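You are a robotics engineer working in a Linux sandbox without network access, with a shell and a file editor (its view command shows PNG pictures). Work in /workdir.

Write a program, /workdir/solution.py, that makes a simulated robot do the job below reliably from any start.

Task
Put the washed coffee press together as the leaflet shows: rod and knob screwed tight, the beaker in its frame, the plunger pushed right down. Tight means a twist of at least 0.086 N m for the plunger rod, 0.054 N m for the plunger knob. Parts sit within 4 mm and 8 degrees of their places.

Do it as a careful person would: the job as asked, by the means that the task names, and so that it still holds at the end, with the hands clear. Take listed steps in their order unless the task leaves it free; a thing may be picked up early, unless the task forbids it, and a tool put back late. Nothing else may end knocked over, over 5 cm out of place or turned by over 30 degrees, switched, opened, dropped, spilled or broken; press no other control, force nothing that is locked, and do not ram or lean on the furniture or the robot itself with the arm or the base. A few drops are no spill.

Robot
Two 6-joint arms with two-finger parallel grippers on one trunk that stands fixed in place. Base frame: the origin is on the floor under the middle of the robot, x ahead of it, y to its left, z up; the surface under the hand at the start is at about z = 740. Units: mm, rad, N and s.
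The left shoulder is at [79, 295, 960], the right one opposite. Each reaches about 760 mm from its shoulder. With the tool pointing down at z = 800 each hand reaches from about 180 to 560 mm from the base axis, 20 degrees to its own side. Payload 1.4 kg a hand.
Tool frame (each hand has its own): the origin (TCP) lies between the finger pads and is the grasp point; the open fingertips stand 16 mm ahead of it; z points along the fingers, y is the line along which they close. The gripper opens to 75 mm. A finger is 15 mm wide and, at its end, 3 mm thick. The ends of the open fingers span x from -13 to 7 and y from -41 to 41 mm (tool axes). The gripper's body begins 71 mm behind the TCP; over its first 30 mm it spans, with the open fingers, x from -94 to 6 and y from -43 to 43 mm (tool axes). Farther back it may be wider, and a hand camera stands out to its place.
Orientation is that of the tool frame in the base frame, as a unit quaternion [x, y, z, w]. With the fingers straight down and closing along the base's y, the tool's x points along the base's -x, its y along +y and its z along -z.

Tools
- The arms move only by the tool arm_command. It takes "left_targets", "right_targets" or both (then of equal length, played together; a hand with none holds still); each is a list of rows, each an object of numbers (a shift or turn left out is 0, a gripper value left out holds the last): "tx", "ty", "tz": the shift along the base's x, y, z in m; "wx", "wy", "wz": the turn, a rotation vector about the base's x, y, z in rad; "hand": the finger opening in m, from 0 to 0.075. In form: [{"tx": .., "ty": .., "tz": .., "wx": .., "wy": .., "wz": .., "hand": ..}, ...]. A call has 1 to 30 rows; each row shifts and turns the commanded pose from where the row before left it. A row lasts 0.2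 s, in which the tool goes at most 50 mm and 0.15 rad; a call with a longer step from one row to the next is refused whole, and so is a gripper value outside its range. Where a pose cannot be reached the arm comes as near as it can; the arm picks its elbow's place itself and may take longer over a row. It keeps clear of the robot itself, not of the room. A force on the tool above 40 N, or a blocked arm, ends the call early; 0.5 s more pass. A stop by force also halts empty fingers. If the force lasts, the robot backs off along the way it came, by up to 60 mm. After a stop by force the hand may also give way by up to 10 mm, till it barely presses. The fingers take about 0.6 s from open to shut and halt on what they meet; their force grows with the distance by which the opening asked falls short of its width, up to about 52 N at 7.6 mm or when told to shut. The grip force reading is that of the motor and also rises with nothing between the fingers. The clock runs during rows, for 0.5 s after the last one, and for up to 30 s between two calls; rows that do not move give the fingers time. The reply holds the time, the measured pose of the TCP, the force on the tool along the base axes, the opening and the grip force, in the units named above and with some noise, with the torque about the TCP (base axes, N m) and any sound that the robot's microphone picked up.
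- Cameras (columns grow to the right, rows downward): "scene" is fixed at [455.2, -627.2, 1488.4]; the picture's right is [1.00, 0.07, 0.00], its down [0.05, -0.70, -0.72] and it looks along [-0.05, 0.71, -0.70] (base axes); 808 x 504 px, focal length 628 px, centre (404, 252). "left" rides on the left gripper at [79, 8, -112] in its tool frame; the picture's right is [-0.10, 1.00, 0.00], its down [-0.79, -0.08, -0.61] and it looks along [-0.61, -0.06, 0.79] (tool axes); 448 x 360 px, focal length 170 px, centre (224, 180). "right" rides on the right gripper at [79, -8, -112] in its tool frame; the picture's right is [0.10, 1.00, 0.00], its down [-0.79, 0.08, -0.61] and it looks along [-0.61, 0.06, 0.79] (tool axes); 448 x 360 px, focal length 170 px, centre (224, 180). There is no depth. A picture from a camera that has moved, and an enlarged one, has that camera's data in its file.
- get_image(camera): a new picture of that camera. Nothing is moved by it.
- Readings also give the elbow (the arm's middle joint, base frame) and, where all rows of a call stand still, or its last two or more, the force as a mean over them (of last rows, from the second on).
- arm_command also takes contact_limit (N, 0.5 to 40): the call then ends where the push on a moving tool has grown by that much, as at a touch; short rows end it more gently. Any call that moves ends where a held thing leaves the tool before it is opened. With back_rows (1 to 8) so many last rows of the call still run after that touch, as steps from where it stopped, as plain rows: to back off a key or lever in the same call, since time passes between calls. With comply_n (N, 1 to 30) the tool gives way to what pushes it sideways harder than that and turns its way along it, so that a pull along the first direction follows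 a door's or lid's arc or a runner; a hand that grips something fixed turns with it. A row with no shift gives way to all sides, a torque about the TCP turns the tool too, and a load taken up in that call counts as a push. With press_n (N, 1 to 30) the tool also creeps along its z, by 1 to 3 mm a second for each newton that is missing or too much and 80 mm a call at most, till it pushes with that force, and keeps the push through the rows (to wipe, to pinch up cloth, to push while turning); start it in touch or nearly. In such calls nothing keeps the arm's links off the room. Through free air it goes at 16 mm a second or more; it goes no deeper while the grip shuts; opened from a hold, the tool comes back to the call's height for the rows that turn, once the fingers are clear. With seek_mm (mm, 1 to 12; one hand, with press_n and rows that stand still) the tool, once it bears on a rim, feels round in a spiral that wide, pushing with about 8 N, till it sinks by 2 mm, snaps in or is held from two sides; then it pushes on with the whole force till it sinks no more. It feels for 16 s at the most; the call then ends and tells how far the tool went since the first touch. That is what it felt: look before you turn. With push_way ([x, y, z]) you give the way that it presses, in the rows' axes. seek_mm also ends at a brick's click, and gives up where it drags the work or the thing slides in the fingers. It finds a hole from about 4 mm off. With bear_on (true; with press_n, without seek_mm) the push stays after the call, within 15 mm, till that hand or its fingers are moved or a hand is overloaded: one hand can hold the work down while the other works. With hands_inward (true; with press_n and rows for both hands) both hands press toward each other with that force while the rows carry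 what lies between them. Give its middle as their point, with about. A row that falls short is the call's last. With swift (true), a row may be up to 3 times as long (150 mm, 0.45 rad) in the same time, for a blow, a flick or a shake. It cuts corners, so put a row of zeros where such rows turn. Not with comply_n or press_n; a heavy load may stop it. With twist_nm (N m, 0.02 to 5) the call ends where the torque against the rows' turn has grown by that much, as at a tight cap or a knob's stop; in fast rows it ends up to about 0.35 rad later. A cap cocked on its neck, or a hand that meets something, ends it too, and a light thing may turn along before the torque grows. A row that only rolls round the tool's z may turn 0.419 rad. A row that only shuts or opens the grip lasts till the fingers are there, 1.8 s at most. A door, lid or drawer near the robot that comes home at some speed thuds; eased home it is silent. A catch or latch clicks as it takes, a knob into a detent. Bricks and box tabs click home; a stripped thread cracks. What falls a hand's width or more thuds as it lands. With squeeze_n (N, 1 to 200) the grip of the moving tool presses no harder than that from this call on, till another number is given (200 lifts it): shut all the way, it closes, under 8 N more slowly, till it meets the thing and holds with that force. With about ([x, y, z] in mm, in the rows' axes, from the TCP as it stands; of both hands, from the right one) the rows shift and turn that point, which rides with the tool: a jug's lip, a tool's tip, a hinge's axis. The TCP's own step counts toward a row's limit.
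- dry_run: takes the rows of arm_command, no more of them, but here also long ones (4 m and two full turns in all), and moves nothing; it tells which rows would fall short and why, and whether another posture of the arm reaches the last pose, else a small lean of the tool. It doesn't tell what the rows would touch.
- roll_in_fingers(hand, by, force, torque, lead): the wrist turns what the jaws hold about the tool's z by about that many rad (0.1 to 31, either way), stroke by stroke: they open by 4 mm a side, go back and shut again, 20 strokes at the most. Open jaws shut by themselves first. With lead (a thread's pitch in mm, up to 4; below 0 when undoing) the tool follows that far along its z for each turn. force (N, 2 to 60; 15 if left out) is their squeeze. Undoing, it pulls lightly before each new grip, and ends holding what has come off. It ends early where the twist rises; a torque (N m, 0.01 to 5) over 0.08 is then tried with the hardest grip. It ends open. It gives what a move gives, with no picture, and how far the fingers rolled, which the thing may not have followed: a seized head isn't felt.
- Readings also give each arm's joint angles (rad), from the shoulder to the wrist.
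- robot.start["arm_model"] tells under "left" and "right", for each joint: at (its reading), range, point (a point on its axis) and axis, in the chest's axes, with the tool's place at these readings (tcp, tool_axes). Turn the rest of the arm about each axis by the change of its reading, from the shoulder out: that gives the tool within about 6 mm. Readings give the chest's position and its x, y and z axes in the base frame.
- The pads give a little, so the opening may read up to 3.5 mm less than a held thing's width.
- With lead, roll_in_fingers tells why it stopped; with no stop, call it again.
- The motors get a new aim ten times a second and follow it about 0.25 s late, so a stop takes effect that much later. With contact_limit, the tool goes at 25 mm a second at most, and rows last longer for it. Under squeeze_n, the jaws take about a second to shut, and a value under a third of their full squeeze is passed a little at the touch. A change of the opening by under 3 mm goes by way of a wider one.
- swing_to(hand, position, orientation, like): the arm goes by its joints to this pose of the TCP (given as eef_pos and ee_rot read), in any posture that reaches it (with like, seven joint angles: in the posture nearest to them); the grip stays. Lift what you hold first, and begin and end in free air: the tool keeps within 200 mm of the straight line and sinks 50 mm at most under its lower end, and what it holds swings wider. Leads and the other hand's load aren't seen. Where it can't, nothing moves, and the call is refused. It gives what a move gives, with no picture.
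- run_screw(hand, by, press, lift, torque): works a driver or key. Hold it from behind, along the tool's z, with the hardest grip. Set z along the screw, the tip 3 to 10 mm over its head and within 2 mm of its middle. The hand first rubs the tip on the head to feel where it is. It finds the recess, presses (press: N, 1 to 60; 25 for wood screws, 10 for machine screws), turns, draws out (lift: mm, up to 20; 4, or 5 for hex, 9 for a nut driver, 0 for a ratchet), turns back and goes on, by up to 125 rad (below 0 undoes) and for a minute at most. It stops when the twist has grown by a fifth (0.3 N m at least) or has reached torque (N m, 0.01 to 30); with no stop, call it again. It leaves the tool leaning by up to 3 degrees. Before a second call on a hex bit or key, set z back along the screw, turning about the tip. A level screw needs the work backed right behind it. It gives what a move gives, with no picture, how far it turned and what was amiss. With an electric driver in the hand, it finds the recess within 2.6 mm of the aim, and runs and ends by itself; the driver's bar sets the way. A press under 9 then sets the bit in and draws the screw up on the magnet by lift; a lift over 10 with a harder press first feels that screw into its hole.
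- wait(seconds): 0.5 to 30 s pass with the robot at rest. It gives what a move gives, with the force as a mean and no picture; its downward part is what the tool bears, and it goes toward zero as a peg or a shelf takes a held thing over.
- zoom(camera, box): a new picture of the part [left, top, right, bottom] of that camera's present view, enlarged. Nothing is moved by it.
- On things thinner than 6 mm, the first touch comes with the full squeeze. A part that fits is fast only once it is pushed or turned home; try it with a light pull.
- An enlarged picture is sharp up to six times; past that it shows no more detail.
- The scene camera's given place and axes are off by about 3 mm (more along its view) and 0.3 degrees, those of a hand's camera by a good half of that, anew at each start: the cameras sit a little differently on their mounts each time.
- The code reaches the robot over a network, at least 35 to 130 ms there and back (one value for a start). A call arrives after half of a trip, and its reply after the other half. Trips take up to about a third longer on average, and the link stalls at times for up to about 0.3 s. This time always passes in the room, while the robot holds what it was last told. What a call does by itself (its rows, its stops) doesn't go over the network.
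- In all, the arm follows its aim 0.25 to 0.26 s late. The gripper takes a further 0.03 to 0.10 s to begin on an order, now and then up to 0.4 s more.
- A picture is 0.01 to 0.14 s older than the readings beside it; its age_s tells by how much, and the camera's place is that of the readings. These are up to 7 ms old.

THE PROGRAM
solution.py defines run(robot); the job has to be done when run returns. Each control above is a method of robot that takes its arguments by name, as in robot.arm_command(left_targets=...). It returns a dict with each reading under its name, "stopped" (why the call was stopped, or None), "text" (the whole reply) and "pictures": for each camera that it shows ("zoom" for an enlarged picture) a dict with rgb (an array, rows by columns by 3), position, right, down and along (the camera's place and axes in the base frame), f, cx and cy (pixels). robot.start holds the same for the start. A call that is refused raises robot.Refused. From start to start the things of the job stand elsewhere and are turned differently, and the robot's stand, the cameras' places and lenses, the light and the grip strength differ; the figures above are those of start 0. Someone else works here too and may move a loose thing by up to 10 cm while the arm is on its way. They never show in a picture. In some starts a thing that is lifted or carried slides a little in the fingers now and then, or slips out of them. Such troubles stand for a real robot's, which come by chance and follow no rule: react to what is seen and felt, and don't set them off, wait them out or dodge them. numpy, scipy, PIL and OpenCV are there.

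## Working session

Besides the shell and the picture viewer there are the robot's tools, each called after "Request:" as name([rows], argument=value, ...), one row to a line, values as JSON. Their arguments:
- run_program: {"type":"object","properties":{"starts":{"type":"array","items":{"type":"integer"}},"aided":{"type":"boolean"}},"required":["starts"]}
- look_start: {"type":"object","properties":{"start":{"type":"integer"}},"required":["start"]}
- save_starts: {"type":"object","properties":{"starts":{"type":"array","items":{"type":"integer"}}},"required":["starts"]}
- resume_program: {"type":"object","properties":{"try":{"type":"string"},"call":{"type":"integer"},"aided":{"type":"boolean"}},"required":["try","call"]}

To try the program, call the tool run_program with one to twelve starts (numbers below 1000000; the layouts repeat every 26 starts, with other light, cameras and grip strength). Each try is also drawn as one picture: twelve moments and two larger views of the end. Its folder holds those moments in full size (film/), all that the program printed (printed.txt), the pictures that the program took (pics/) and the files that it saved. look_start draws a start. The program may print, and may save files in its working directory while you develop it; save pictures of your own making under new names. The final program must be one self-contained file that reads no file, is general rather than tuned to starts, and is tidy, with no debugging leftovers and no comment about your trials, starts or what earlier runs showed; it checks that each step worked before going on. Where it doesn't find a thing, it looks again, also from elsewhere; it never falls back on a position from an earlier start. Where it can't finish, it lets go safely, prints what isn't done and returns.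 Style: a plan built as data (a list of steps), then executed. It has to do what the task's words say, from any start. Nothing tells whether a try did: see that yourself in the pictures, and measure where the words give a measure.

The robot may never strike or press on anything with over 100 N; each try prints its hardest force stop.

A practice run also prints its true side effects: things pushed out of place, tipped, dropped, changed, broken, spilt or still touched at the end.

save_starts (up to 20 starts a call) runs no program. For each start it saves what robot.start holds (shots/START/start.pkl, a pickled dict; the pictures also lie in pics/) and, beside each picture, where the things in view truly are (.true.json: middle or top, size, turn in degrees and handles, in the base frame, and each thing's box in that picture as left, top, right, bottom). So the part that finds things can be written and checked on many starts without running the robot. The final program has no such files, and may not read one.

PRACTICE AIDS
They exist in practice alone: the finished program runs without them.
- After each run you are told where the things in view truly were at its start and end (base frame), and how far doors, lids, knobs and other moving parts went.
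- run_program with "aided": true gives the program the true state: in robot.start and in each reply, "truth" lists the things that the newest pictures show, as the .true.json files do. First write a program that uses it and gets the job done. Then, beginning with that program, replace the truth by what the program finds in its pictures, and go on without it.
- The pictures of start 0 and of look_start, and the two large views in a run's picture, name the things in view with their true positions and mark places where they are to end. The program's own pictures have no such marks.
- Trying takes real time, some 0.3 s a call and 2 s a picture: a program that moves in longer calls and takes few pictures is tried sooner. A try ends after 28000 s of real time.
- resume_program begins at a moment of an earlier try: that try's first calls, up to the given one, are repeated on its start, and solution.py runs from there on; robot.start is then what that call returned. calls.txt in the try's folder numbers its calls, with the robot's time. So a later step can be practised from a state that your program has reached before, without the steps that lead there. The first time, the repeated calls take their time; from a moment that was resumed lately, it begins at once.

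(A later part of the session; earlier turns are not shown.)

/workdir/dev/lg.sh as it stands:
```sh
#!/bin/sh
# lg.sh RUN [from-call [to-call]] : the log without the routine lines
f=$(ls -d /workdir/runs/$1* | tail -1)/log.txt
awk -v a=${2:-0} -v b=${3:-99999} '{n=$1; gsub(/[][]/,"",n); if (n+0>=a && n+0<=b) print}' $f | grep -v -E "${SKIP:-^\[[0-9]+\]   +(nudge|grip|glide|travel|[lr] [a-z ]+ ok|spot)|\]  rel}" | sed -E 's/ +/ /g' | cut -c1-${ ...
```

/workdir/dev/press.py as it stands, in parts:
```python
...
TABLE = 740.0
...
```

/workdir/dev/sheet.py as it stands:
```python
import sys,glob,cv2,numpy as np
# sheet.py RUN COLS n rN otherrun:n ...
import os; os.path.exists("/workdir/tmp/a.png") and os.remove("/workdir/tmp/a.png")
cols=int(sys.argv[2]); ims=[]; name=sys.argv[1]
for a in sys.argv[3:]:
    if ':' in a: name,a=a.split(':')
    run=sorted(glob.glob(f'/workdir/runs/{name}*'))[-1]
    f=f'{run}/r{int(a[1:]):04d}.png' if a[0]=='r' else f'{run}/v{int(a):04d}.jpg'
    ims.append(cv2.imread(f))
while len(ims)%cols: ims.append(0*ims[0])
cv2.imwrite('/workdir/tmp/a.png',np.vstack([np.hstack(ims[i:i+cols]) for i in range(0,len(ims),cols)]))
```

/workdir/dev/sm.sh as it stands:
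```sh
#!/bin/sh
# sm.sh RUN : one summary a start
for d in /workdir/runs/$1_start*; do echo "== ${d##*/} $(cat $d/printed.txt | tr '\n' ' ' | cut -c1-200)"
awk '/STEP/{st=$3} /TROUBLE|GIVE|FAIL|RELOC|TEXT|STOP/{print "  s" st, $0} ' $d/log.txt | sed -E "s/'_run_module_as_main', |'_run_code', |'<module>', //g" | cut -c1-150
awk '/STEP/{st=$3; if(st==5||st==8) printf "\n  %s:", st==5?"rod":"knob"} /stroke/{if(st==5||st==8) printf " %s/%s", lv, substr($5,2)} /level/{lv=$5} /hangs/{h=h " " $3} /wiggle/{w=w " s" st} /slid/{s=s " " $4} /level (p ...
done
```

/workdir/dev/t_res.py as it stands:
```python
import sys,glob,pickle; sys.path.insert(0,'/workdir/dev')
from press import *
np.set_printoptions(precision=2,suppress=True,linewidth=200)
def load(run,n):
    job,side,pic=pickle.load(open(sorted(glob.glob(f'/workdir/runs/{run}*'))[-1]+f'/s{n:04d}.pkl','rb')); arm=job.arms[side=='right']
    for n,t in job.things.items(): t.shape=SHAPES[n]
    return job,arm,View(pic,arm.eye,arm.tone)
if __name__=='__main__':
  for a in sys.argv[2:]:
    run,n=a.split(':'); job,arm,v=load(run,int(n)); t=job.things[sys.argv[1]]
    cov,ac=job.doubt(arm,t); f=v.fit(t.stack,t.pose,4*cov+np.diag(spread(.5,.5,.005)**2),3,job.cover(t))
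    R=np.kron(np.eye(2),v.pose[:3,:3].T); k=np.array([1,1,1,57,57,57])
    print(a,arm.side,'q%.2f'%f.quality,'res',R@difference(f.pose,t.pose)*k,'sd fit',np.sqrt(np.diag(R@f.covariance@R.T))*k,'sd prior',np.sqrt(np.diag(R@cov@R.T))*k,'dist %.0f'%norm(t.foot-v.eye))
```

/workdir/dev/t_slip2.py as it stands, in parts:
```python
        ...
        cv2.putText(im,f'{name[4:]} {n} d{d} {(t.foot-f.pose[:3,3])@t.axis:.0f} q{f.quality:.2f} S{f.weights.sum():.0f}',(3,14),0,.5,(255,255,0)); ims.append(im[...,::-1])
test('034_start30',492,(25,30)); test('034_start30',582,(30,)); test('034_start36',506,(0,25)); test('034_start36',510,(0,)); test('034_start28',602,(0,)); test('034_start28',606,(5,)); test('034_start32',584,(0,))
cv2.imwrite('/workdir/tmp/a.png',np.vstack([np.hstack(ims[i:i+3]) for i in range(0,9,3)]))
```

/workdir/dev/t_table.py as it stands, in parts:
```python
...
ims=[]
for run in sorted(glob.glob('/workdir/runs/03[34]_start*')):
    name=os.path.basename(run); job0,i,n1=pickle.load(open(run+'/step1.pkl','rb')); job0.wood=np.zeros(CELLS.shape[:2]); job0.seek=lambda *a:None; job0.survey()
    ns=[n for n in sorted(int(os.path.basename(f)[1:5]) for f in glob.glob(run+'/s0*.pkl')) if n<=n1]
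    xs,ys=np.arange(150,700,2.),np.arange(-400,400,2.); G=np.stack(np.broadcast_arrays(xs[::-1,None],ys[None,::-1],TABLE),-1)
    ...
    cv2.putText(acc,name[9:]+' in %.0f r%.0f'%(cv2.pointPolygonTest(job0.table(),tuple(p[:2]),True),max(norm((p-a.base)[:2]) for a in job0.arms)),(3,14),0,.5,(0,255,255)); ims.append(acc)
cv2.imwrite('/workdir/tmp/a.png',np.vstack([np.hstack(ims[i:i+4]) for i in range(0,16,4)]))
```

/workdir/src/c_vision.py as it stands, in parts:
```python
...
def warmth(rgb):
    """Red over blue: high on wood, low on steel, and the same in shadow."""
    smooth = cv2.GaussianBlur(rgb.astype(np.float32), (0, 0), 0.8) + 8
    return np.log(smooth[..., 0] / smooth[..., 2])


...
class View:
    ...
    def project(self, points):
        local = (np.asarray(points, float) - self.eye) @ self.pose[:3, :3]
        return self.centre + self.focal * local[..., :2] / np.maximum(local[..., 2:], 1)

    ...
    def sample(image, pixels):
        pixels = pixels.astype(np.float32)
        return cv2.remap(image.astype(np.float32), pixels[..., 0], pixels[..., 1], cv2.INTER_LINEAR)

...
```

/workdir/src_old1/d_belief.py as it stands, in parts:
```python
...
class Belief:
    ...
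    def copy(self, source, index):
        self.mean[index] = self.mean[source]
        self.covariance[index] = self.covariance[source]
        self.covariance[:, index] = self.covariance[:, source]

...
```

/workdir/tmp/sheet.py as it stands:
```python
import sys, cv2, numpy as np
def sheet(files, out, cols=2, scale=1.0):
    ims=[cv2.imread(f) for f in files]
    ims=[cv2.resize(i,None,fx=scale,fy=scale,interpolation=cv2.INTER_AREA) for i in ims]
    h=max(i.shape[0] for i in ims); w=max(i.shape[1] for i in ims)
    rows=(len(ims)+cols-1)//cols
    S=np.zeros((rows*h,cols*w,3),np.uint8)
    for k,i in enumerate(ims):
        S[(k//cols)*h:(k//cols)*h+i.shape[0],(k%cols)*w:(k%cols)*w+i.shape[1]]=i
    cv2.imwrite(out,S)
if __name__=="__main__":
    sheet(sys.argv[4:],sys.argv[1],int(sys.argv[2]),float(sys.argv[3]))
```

```bash
cd /workdir; dev/sm.sh 035 | cut -c1-230 | head -90
```

```text
== 035_start27 
  rod: 12.6/.08 12.3/.09 11.8/.05 11.4/.10 10.9/.11 10.4/.10 9.9/.08 9.5/.07 9.0/.05 8.4/.09 7.8/.05 7.4/.23 7.2/.18
  knob: 151.0/.08 150.5/.11 150.1/.10 149.8/.07 149.4/.10 149.3/.10 148.7/.06 148.3/.05 148.1/.10 147.7/.06 147.2/.07 146.9/.30 146.7/.30
  hangs True True | wiggle | slid slide 49.1 1.8 9.4 | levels 2.3 3.1 12.9 0.3 5.6
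== 035_start30 
  s6 [285] RELOCATE lid
  rod: 12.8/.12 12.3/.11 11.9/.07 11.3/.12 10.8/.08 10.3/.10 9.8/.08 9.3/.09 8.7/.10 8.2/.14 7.6/.12 7.2/.17 6.7/.24 7.2/.23
  knob: 151.2/.08 150.7/.09 150.4/.09 149.9/.08 149.4/.05 149.2/.06 148.7/.06 148.4/.11 148.0/.07 147.6/.06 147.3/.06 147.0/.32
  hangs True True | wiggle | slid slide 48.5 3.1 6.9 | levels 2.0 3.2 11.8 1.2 5.4
== 035_start53 
  s6 [284] RELOCATE lid
  rod: 13.6/.09 13.2/.06 12.8/.08 12.3/.10 11.7/.09 11.2/.06 10.6/.06 10.1/.11 9.6/.07 9.1/.06 8.6/.08 8.0/.16 6.9/.15 7.3/.22 6.9/.20
  knob: 151.0/.09 150.5/.09 150.4/.10 149.9/.08 149.6/.08 149.4/.11 149.0/.08 148.7/.05 148.3/.08 148.1/.08 147.6/.05 147.3/.30
  hangs True True | wiggle s9 | slid slide 48.0 2.3 8.3 | levels 2.2 3.2 11.1 0.6 5.1
== 035_start54 
  rod: 11.6/.09 11.5/0.13 11.7/.13 12.2/.11 11.7/.14 11.6/.12 11.3/.14 10.9/.10 10.5/.11 10.1/.10 9.6/.08 8.9/.10 8.4/.10 8.0/.08 7.5/.26 6.6/.25
  knob: 150.8/.10 150.5/.07 150.3/.07 150.0/.08 149.8/.07 149.6/.12 149.3/.01 148.8/.08 148.5/.06 148.2/.07 147.8/.07 147.5/.07 147.0/.25 146.6/.26
  hangs True True | wiggle s9 | slid slide 48.1 2.4 5.8 | levels 2.4 3.3 12.0 1.6 4.8
== 035_start56 
  rod: 12.2/.10 12.2/.14 11.8/.13 11.4/.06 11.0/.11 10.5/.10 10.0/.08 9.6/.08 8.8/.09 8.2/.10 7.7/.09 7.4/.23 7.1/.22
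  knob: 150.9/.05 150.3/.08 149.7/.07 149.5/.03 149.1/.05 148.6/.08 148.3/.06 148.0/.09 147.5/.09 147.2/.05 146.8/.01 146.5/.27
  hangs True True | wiggle | slid slide 46.3 1.8 10.2 | levels 1.8 3.3 12.0 1.6 4.2
== 035_start59 
  s7 [288] RELOCATE knob
  rod: 12.8/.06 12.7/.09 12.3/.08 11.9/.08 11.4/.07 11.0/.06 10.4/.06 10.0/.05 9.5/.06 9.1/.07 8.7/.02 8.1/.20 7.3/.20
  knob: 150.8/.10 150.7/.06 150.4/.08 150.1/.04 149.7/.08 149.5/.06 149.1/.05 148.7/.05 148.4/.07 148.1/.05 147.7/.07 147.3/.24 147.4/.26
  hangs True True | wiggle | slid slide 47.8 2.4 8.2 | levels 2.1 3.2 12.7 1.4 5.7
== 035_start61 
  s3 [114] STOP stopped in row 10 (left hand): the held thing left the tool; the commanded pose is now the measured one
  s3 [114] TROUBLE the left arm stopped in row 10 (left hand): the held thing left the tool; the commanded pose is now the measured one ['stack', 'ins
  rod: 12.8/.09 12.7/.07 12.4/.09 12.0/.06 11.5/.06 11.0/.09 10.5/.09 10.0/.07 9.5/.04 8.9/.08 8.4/.04 7.9/.21 7.2/.20
  knob: 151.5/.06 151.5/.04 151.3/.07 150.9/.04 150.6/.04 150.3/.03 150.1/.06 149.6/.05 149.2/0.02 148.8/.05 148.3/.04 148.0/.24 147.4/.23
  hangs True True | wiggle | slid slide 50.4 3.1 9.3 | levels 1.7 3.4 12.7 0.9 5.8
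== 035_start82 [443] step 7 the left arm fell short 
  s4 [153] TROUBLE the rod has not caught the thread ['start_thread']
  s7 [351]   TEXT left hand out of reach, approached as far as the arm can: row 5 (row 5: the arm would meet the other arm; short by 4.0 mm and 0.0 ra
  s7 [351] TROUBLE the left arm fell short ['start_thread', 'present', 'carry', 'travel', 'follow', 'send', 'command']
  s7 [355]   TEXT left hand out of reach, approached as far as the arm can: row 4 (row 4: the arm is stretched; short by 4.0 mm and 0.0 rad)
  s7 [355] TROUBLE the left arm fell short ['recover', 'glide', 'follow', 'send', 'command']
  s7 [410]   TEXT left hand out of reach, approached as far as the arm can: row 7 (row 7: the arm would meet the robot's body; short by 1.0 mm and 0.1
  s7 [410] TROUBLE the left arm fell short ['start_thread', 'stroke', 'stroke', 'send', 'command']
  s7 [412]   TEXT left hand out of reach, approached as far as the arm can: row 1 (row 1: the arm would meet the robot's body; short by 10.0 mm and 0.
  s7 [412] TROUBLE the left arm fell short ['recover', 'glide', 'follow', 'send', 'command']
  s7 [415]   TEXT left hand out of reach, approached as far as the arm can: row 1 (row 1: the arm would meet the robot's body; short by 31.0 mm and 0.
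  s7 [415] TROUBLE the left arm fell short ['recover', 'seek', 'retire', 'follow', 'send', 'command']
  s7 [417]   TEXT left hand out of reach, approached as far as the arm can: row 1 (row 1: the arm would meet the robot's body; short by 3.0 mm and 0.0
  s7 [417] TROUBLE the left arm fell short ['start_thread', 'lower', 'follow', 'send', 'command']
  s7 [419]   TEXT left hand out of reach, approached as far as the arm can: row 1 (row 1: the arm would meet the robot's body; short by 11.0 mm and 0.
  s7 [419] TROUBLE the left arm fell short ['recover', 'glide', 'follow', 'send', 'command']
  s7 [422]   TEXT left hand out of reach, approached as far as the arm can: row 1 (row 1: the arm would meet the robot's body; short by 31.0 mm and 0.
  s7 [422] TROUBLE the left arm fell short ['recover', 'seek', 'retire', 'follow', 'send', 'command']
  s7 [424]   TEXT left hand out of reach, approached as far as the arm can: row 1 (row 1: the arm would meet the robot's body; short by 3.0 mm and 0.0
  s7 [424] TROUBLE the left arm fell short ['start_thread', 'lower', 'follow', 'send', 'command']
  s7 [426]   TEXT left hand out of reach, approached as far as the arm can: row 1 (row 1: the arm would meet the robot's body; short by 11.0 mm and 0.
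  s7 [426] TROUBLE the left arm fell short ['recover', 'glide', 'follow', 'send', 'command']
  s7 [429]   TEXT left hand out of reach, approached as far as the arm can: row 1 (row 1: the arm would meet the robot's body; short by 31.0 mm and 0.
  s7 [429] TROUBLE the left arm fell short ['recover', 'seek', 'retire', 'follow', 'send', 'command']
  s7 [431]   TEXT left hand out of reach, approached as far as the arm can: row 1 (row 1: the arm would meet the robot's body; short by 3.0 mm and 0.0
  s7 [431] TROUBLE the left arm fell short ['start_thread', 'lower', 'follow', 'send', 'command']
  s7 [433]   TEXT left hand out of reach, approached as far as the arm can: row 1 (row 1: the arm would meet the robot's body; short by 10.0 mm and 0.
  s7 [433] TROUBLE the left arm fell short ['recover', 'glide', 'follow', 'send', 'command']
  s7 [436]   TEXT left hand out of reach, approached as far as the arm can: row 1 (row 1: the arm would meet the robot's body; short by 30.0 mm and 0.
  s7 [436] TROUBLE the left arm fell short ['recover', 'seek', 'retire', 'follow', 'send', 'command']
  s7 [438]   TEXT left hand out of reach, approached as far as the arm can: row 1 (row 1: the arm would meet the robot's body; short by 3.0 mm and 0.0
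  s7 [438] TROUBLE the left arm fell short ['start_thread', 'lower', 'follow', 'send', 'command']
  s7 [440]   TEXT left hand out of reach, approached as far as the arm can: row 1 (row 1: the arm would meet the robot's body; short by 11.0 mm and 0.
  s7 [440] TROUBLE the left arm fell short ['recover', 'glide', 'follow', 'send', 'command']
  s7 [443]   TEXT left hand out of reach, approached as far as the arm can: row 1 (row 1: the arm would meet the robot's body; short by 30.0 mm and 0.
  s7 [443] TROUBLE the left arm fell short ['recover', 'seek', 'retire', 'follow', 'send', 'command']
  s7 [443] GIVE UP the left arm fell short
  s7 [444]   TEXT left hand out of reach, approached as far as the arm can: row 1 (row 1: the arm would meet the robot's body; short by 31.0 mm and 0.
  s7 [444] TROUBLE the left arm fell short ['give_up', 'set_down', 'carry', 'travel', 'follow', 'send', 'command']
  s7 [445]   TEXT left hand out of reach, approached as far as the arm can: row 1 (row 1: the arm would meet the robot's body; short by 31.0 mm and 0.
  s7 [445] TROUBLE the left arm fell short ['give_up', 'set_down', 'carry', 'travel', 'follow', 'send', 'command']
  s7 [446]   TEXT left hand out of reach, approached as far as the arm can: row 1 (row 1: the arm would meet the robot's body; short by 31.0 mm and 0.
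  s7 [446] TROUBLE the left arm fell short ['give_up', 'withdraw', 'retire', 'follow', 'send', 'command']
  rod: 13.1/.12 12.9/.10 12.5/.09 12.1/.09 11.6/.10 10.9/.08 10.4/.11 9.9/.09 9.5/.12 8.9/.11 8.4/.15 7.9/.22 7.6/.24
  hangs False True False True True True True | wiggle | slid slide 48.9 | levels 2.0 3.0 10.7
```

```bash
cd /workdir; grep -E "TEXT" runs/035_start82/log.txt | head -4 | cut -c1-260; SKIP='nudge|spot|grip' W=140 dev/lg.sh 035_start82 335 412 | grep -v -E '\] +[lr] (frame|beaker)' | head -100
```

```text
[351]   TEXT left hand out of reach, approached as far as the arm can: row 5 (row 5: the arm would meet the other arm; short by 4.0 mm and 0.0 rad)
[355]   TEXT left hand out of reach, approached as far as the arm can: row 4 (row 4: the arm is stretched; short by 4.0 mm and 0.0 rad)
[410]   TEXT left hand out of reach, approached as far as the arm can: row 7 (row 7: the arm would meet the robot's body; short by 1.0 mm and 0.122 rad)
[412]   TEXT left hand out of reach, approached as far as the arm can: row 1 (row 1: the arm would meet the robot's body; short by 10.0 mm and 0.035 rad)
[337] glide l miss [ 0.3 0.2 -1.7 -0. 0.7 0.1]
[338] l cross ok q0.38 n125 s1.3 sd3.2 [ 2.2 0.4 -0. ]
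[338] l lid ok q0.66 n130 s1.4 sd1.6 [-1.7 0.3 -1.3]
[339] r cross ok q0.43 n118 s1.2 sd1.8 [-1.4 -0. -0. ]
[339] r lid NO - sd1.0 
[339] level lid True 10.7 [295.5 309.6]
[339] STEP 7 set the knob on its thread t 715.8 01:53:02
[339] grasp knob left tilt 0.70 [-57.1 66.8 58.8 14.3 -0. -0. ]
[343] travel l [ 395.9 -218.5 813.3] miss [ 1.2 -5.1 6.7 -0.8 -1.2 -1.1]
[345] l knob ok q0.53 n90 s1.3 sd2.2 [ 0.1 -0.3 -0. ]
[346] glide l miss [-1.1 -0.5 0.2 0. -0.1 -0.3]
[347] l knob ok q0.53 n90 s0.6 sd1.8 [ 0. -0.1 -0. ]
[348] glide l miss [-0.3 -0.2 -1. 0.2 -0. -0.2]
[350] glide l miss [-0.6 -1.4 6.1 -0.4 -0.3 -0.1]
[351] TEXT left hand out of reach, approached as far as the arm can: row 5 (row 5: the arm would meet the other arm; short by 4.0 mm and 0.0
[351] TROUBLE the left arm fell short ['start_thread', 'present', 'carry', 'travel', 'follow', 'send', 'command']
[351] RECOVER
[353] glide l miss [ -2.7 3.5 -30.3 1.9 1.3 -0. ]
[354] glide l miss [ -2.8 2.1 -34.9 2.3 1.6 -0. ]
[355] TEXT left hand out of reach, approached as far as the arm can: row 4 (row 4: the arm is stretched; short by 4.0 mm and 0.0 rad)
[355] TROUBLE the left arm fell short ['<module>', 'recover', 'glide', 'follow', 'send', 'command']
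[358] glide r miss [-0.3 -0.2 1.2 -0. 0.2 -0. ]
[359] glide r miss [-0.4 0. 0.4 0. -0.1 -0. ]
[360] glide r miss [-0.9 -0.1 0.4 -0. -0. -0. ]
[363] travel r [ 310. -140. 1010.] miss [-1. -0.3 0.2 -0.1 0.1 0.3]
[364] r cross NO - sd3.2 
[365] r cross ok q0.35 n136 s1.1 sd2.3 [0.3 0. 0. ]
[367] travel r [ 340. -200. 1010.] miss [-0.3 0.4 -2.1 -0.2 0.3 -0. ]
[368] r cross NO - sd3.2 
[369] r cross NO - sd2.3 
[371] travel r [ 480. -130. 1080.] miss [ 0.6 0.8 2. 0. -0.1 0.2]
[372] r cross NO - sd3.0 
[373] r cross NO - sd2.8 
[375] travel r [ 320. -260. 1000.] miss [-0.1 -1.7 -0.7 -0.1 0.2 -0.4]
[376] r cross NO - sd3.5 
[377] r cross NO - sd3.5 
[379] travel r [330. -60. 980.] miss [-1.4 -0.8 -0.6 -0.2 -0.2 0. ]
[380] r cross NO - sd2.8 
[381] r cross ok q0.49 n414 s2.5 sd1.0 [0.1 0.1 0. ]
[382] l knob ok q0.71 n58 s0.3 sd1.6 [-0.2 0. -0.4]
[382] l cross NO q0.14 n231 s-1.0 sd4.0 
[383] l knob ok q0.73 n60 s0.1 sd0.2 [ 0. -0. -0.]
[383] l cross NO q0.13 n233 s-1.0 sd6.3 
[383] hangs False [ -8.5 -9.3 259.4]
[386] travel l [292.3 307.5 945.2] miss [ 0.4 -1. 10.4 1. -1.2 -0.8]
[387] l knob ok q0.75 n60 s0.2 sd0.2 [ 0.1 0. -0. ]
[387] l cross ok q0.51 n241 s0.8 sd6.3 [ 0.9 -0. 0. ]
[389] travel r [ 321.7 170.7 1019.5] miss [ 1. -0.9 1.2 0.2 0.1 -0. ]
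[390] r cross ok q0.56 n112 s2.5 sd3.0 [0. 0.4 0. ]
[391] r cross ok q0.50 n88 s0.6 sd1.1 [0. 0. 0.]
[391] r knob ok q0.46 n31 s2.0 sd1.4 [ 0.6 0.1 -0.1]
[392] l cross ok q0.46 n91 s1.6 sd0.2 [ 0.4 0.1 -0. ]
[392] l knob ok q0.62 n62 s1.4 sd0.1 [-0.4 -0.1 0.1]
[392] rel [-1.9 0.7 19.2] lean [ 1. -1.5]
[393] glide l miss [-1. -0.4 -2.8 -0.3 -0. -0.1]
[394] r cross ok q0.49 n88 s0.9 sd0.8 [-0.1 -0. 0. ]
[394] r knob ok q0.62 n31 s0.7 sd1.1 [-0.1 0. -0.2]
[395] l cross ok q0.47 n93 s1.6 sd1.1 [0.3 0.1 0. ]
[395] l knob ok q0.64 n62 s1.2 sd0.1 [-0.2 -0.1 0. ]
[395] rel [ 2.9 0.2 11.5] lean [-0.3 -0. ]
[402] r cross ok q0.51 n87 s1.0 sd0.6 [-0. -0. 0.]
[402] r knob ok q0.68 n32 s0.7 sd0.8 [-0.2 0. -0.3]
[403] l cross ok q0.47 n93 s1.5 sd1.1 [ 0.1 0.1 -0. ]
[403] l knob ok q0.63 n62 s1.2 sd0.1 [-0.2 -0.1 0. ]
[403] rel [ 1.9 -0.8 11.3] lean [-0.3 -0.2]
[405] r cross ok q0.50 n87 s1.0 sd0.6 [-0. -0. 0.]
[405] r knob ok q0.59 n32 s0.7 sd0.5 [-0.2 -0. -0.2]
[406] l cross ok q0.47 n93 s1.5 sd1.0 [ 0.1 0. -0. ]
[406] l knob ok q0.62 n62 s1.0 sd0.1 [-0.1 -0. 0. ]
[406] rel [ 3. -0.4 11.8] lean [-0.3 0.1]
[406] aligned 11.8
[407] descend 17.3
[410] TEXT left hand out of reach, approached as far as the arm can: row 7 (row 7: the arm would meet the robot's body; short by 1.0 mm and 
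[410] TROUBLE the left arm fell short ['_run_module_as_main', '_run_code', '<module>', 'start_thread', 'stroke', 'stroke', 'send', 'command'
[410] RECOVER
[412] TEXT left hand out of reach, approached as far as the arm can: row 1 (row 1: the arm would meet the robot's body; short by 10.0 mm and
[412] TROUBLE the left arm fell short ['<module>', 'recover', 'glide', 'follow', 'send', 'command']
```

View /workdir/runs/035_start82/film.png

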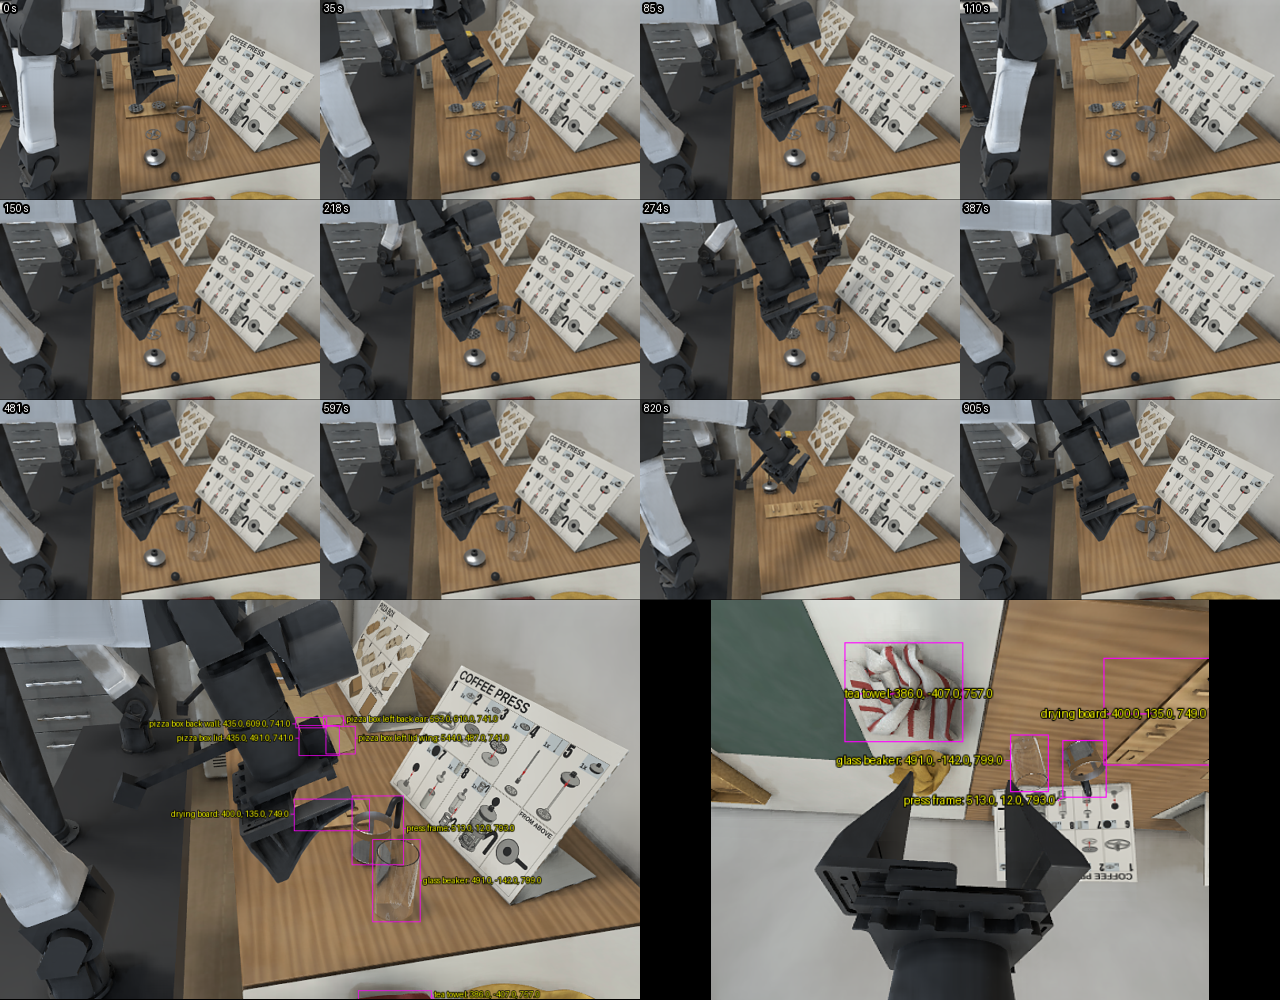

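```bash
cd /workdir; SKIP='nudge|grip|\] +[lr] [a-z ]+ (ok|NO)' W=170 dev/lg.sh 035_start82 0 60 | head -50; cd dev; sed -i "s/'\/workdir\/runs\/03\[34\]_start\*'/sys.argv[1]/; s/for i in range(0,16,4)/for i in range(0,len(ims)-3,4)/" t_table.py; python3 t_table.py '/workdir/runs/035*'
```

```text
[0] STEP 0 find the parts t 0 01:35:02
[3] travel l [ 310. 140. 1010.] miss [-1.8 -0.2 -1. 0.2 0.4 -0.2]
[4] spot l [('mesh d', 310, 132, 1.0), ('cross ', 362, -21, 1.0), ('frame', 487, 4, 0.9), ('lid', 350, -145, 0.9)]
[5] spot l [('mesh d', 311, 134, 2.0)]
[8] travel r [ 310. -140. 1010.] miss [-1.5 -0.4 1.7 0.2 0.4 0.3]
[9] spot r []
[9] spot r [('lid', 356, -144, 1.9), ('knob', 404, -232, 1.0), ('beaker', 497, -141, 0.8)]
[10] spot r [('mesh d', 315, 135, 3.0), ('lid', 354, -142, 2.9)]
[10] spot r [('cross ', 366, -19, 2.0), ('frame', 492, 6, 1.9), ('spring', 409, 138, 1.0)]
[13] travel l [ 340. 200. 1010.] miss [-0.2 -0.5 -0.2 -0.1 0. -0.3]
[14] spot l [('frame', 493, 5, 2.9), ('lid', 354, -142, 3.8), ('cross ', 367, -19, 2.9)]
[14] spot l [('rod', 491, 139, 1.0), ('spring', 412, 137, 1.9)]
[15] spot l []
[15] spot l []
[18] travel r [ 340. -200. 1010.] miss [-0.3 0.7 -2.4 0.1 0.3 0.4]
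[19] spot r []
[19] spot r []
[20] spot r [('cross ', 365, -16, 3.9), ('frame', 492, 7, 3.9), ('spring', 411, 140, 2.9)]
[20] spot r [('beaker', 492, -136, 1.7)]
[23] travel l [ 480. 130. 1080.] miss [-1.4 0.7 -0.4 0.3 0.3 0.2]
[24] spot l [('frame', 493, 6, 4.8), ('beaker', 493, -137, 2.5)]
[24] spot l []
[25] spot l []
[25] spot l []
[28] travel r [ 480. -130. 1080.] miss [-0.9 -0.2 -0.2 -0.3 0.1 -0.1]
[29] spot r []
[29] spot r []
[30] spot r [('frame', 493, 7, 5.9), ('spring', 411, 140, 3.9), ('beaker', 493, -136, 3.2)]
[30] spot r [('rod', 491, 141, 2.0)]
[33] travel l [ 320. 260. 1000.] miss [ 0.1 -0.3 1.1 -0.2 -0. 0.2]
[34] spot l [('rod', 491, 142, 3.1), ('frame', 492, 8, 6.9), ('mesh d', 316, 140, 3.9), ('spring', 411, 141, 4.8), ('cross ', 365, -15, 4.7)]
[34] spot l []
[35] spot l []
[35] spot l []
[38] travel r [ 320. -260. 1000.] miss [ 0.3 0.1 -0.1 0.2 -0. -0.1]
[39] spot r []
[39] spot r []
[40] spot r [('cross ', 365, -15, 5.8), ('lid', 351, -138, 4.8), ('frame', 492, 9, 7.9), ('beaker', 492, -135, 4.2)]
[40] spot r [('knob', 400, -225, 1.9)]
[40] STEP 1 stand the cross plate within reach of both hands t 140.2 01:39:30
[40] STEP 2 lay the mesh disc on the cross plate t 140.2 01:39:30
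[40] grasp mesh disc left tilt 0.26 [-32.2 22.2 131.8 11.8 -4.4 -16.8]
[43] travel l [313.5 140.7 822.2] miss [ 1.7 -0.6 0.8 -0.2 -0. -0.2]
[46] glide l miss [-0.6 1.1 -0.6 0.1 0. 0.1]
[48] glide l miss [-0.1 0.1 0. -0.1 -0. -0. ]
[50] glide l miss [ 0. 0.5 0.1 0.1 -0. 0.1]
[52] travel l [364. -12.8 797.3] miss [ 0.9 -1.3 1.1 -0.1 -0.2 0. ]
[55] travel r [ 261.3 -146.2 938. ] miss [ 2.2 0.4 2. 0.3 -0.3 -0.4]
[58] rel [-1. 2.9 27.7] lean [-0. -0.5]
[59] glide l miss [-1. 0.9 -1.1 0.3 -0. 0.2]
```

View /workdir/tmp/a.png

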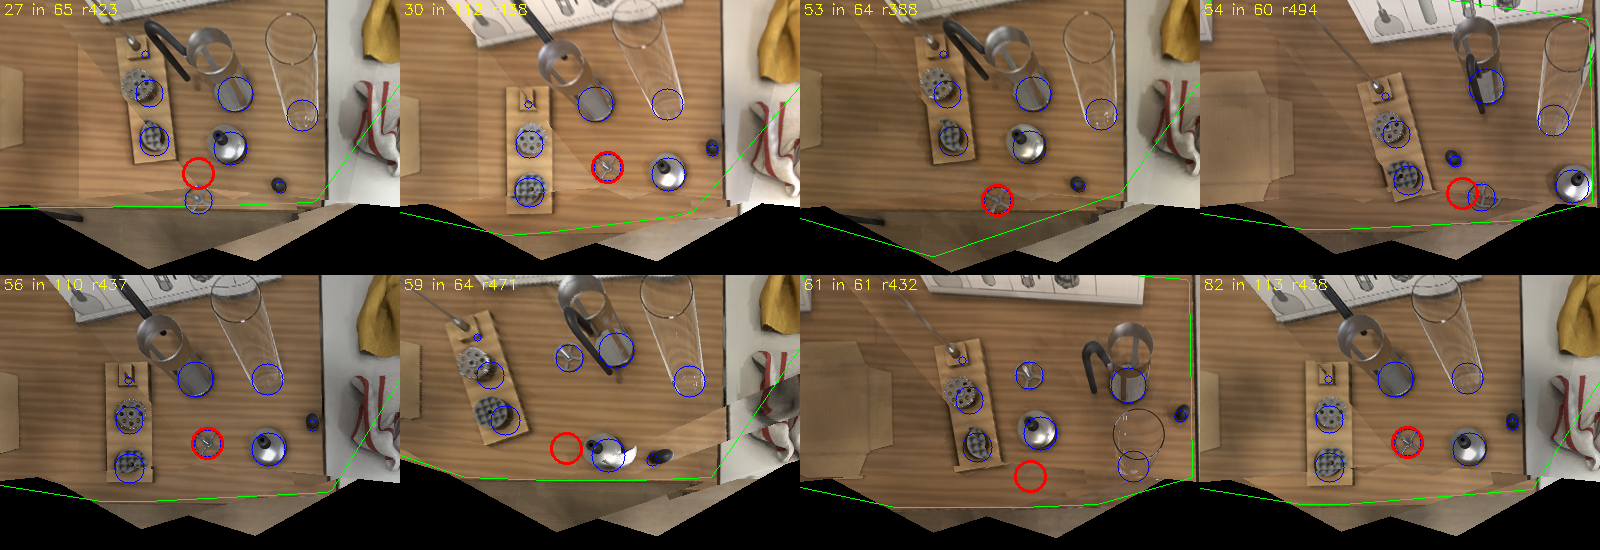

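```bash
cd /workdir; SKIP='nudge|grip|spot' W=150 dev/lg.sh 035_start82 143 200 | grep -v -E '\] [lr] (frame|beaker|lid|knob)' | head -60; python3 dev/sheet.py 035_start82 4 152 153 r152 r153; cp tmp/a.png tmp/b.png; cd dev; python3 - <<'E'
from t_res import *
import os
ims=[]
for name in ('035_start53','035_start27','034_start36'):
    run='/workdir/runs/'+name; job0,i,n1=pickle.load(open(run+'/step1.pkl','rb'))
    ns=[n for n in sorted(int(os.path.basename(f)[1:5]) for f in glob.glob(run+'/s0*.pkl')) if n<=n1][:4]
    for n in ns:
        job,arm,v=load(name,n); w=warmth(v.rgb); im=v.rgb[:200,:,::-1].copy(); im[v.grey[:200]>=.1]//=3
        px=v.project([[270,y,TABLE] for y in(-50,50)]+[[330,y,TABLE] for y in(-100,200)])
        cv2.putText(im,'%.2f '%arm.tone[0]+str(v.sample(cv2.blur(w,(9,9)),px[None])[0]),(3,190),0,.5,(0,255,255)); ims.append(im)
cv2.imwrite('/workdir/tmp/a.png',np.vstack([np.hstack(ims[i:i+4]) for i in range(0,12,4)]))
E
```

```text
[144] r cross ok q0.51 n393 s1.9 sd0.1 [ 0. 0.1 -0. ]
[144] r rod ok q0.61 n76 s1.0 sd0.8 [-0.4 0.1 -0.3]
[145] l cross ok q0.42 n379 s1.2 sd0.6 [-0. -0.1 0. ]
[145] l rod ok q0.61 n84 s0.6 sd0.4 [-0. 0. 0.]
[145] rel [ 2.8 -2.6 8.8] lean [0.1 0.2]
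[145] aligned 8.8
[146] descend 16.8
[150] stroke 1.4 twist 0.13
[151] glide l miss [ 1.8 -1.4 1.6 -0.2 -0.2 0. ]
[152] l rod ok q0.64 n94 s1.0 sd0.4 [-0. 0. -0.]
[152] l cross NO q0.30 n347 s-1.0 sd1.3 
[153] l rod ok q0.66 n98 s0.8 sd0.3 [-0. 0. -0.]
[153] l cross NO q0.32 n347 s-1.0 sd2.7 
[153] hangs False [-5.1 3.1 36.8]
[153] TROUBLE the rod has not caught the thread ['_run_module_as_main', '_run_code', '<module>', 'start_thread']
[153] RECOVER
[155] glide l miss [ 0.4 -0.8 1.7 -0.3 -0.2 -0. ]
[156] glide l miss [ 1.2 -0.8 1.2 -0.1 -0.1 0. ]
[157] glide l miss [ 1.1 -1.6 0.9 -0.3 -0.3 -0. ]
[162] travel r [ 310. -140. 1010.] miss [-1.5 0.5 -0.1 -0.2 0.2 0.1]
[163] r cross NO - sd6.4 
[164] r cross NO q0.10 n445 s-1.0 sd6.2 
[166] travel r [ 340. -200. 1010.] miss [-0.8 -0.3 -2.8 -0.2 0.4 -0. ]
[167] r cross NO - sd6.4 
[168] r cross NO q0.06 n388 s-1.0 sd6.2 
[170] travel r [ 480. -130. 1080.] miss [-0.1 0.7 1.3 -0.1 -0.3 0.2]
[171] r cross NO - sd6.7 
[172] r cross NO - sd6.3 
[174] travel r [ 320. -260. 1000.] miss [-0.7 -0.7 -1.1 -0.3 0.3 0.2]
[175] r cross NO - sd6.5 
[176] r cross NO q0.08 n397 s-1.0 sd6.5 
[178] travel r [330. -60. 980.] miss [ 1. -1.7 0.7 -0.3 -0.2 -0.2]
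[179] r cross NO q0.10 n118 s-1.0 sd6.5 
[180] r cross NO q0.07 n444 s-1.0 sd6.2 
[182] travel r [ 480. -300. 1080.] miss [-0.4 1.5 -0.7 -0.2 0.1 0.1]
[183] r cross NO - sd6.6 
[184] r cross NO - sd6.6 
[186] travel r [ 400. -230. 980.] miss [ 1. -0.5 1.4 -0.1 -0.1 -0.1]
[187] r cross NO - sd6.5 
[188] r cross NO q0.09 n418 s-1.0 sd6.1 
[190] travel r [ 260. -200. 980.] miss [ 0.7 0.7 -0.1 0. 0.2 -0.2]
[191] r cross NO - sd6.4 
[192] r cross NO q0.17 n153 s-1.0 sd6.2 
[193] l rod ok q0.63 n95 s1.6 sd0.3 [-0.1 0. -0. ]
[193] l cross ok q0.33 n346 s1.5 sd1.3 [-0.8 -0.4 0.7]
[193] hangs True [-0.3 0.3 12.4]
[198] glide l miss [-0. 0.4 -2.9 -0. 0.7 0.1]
[198] STEP 5 screw the rod tight t 451.4 01:47:34
```

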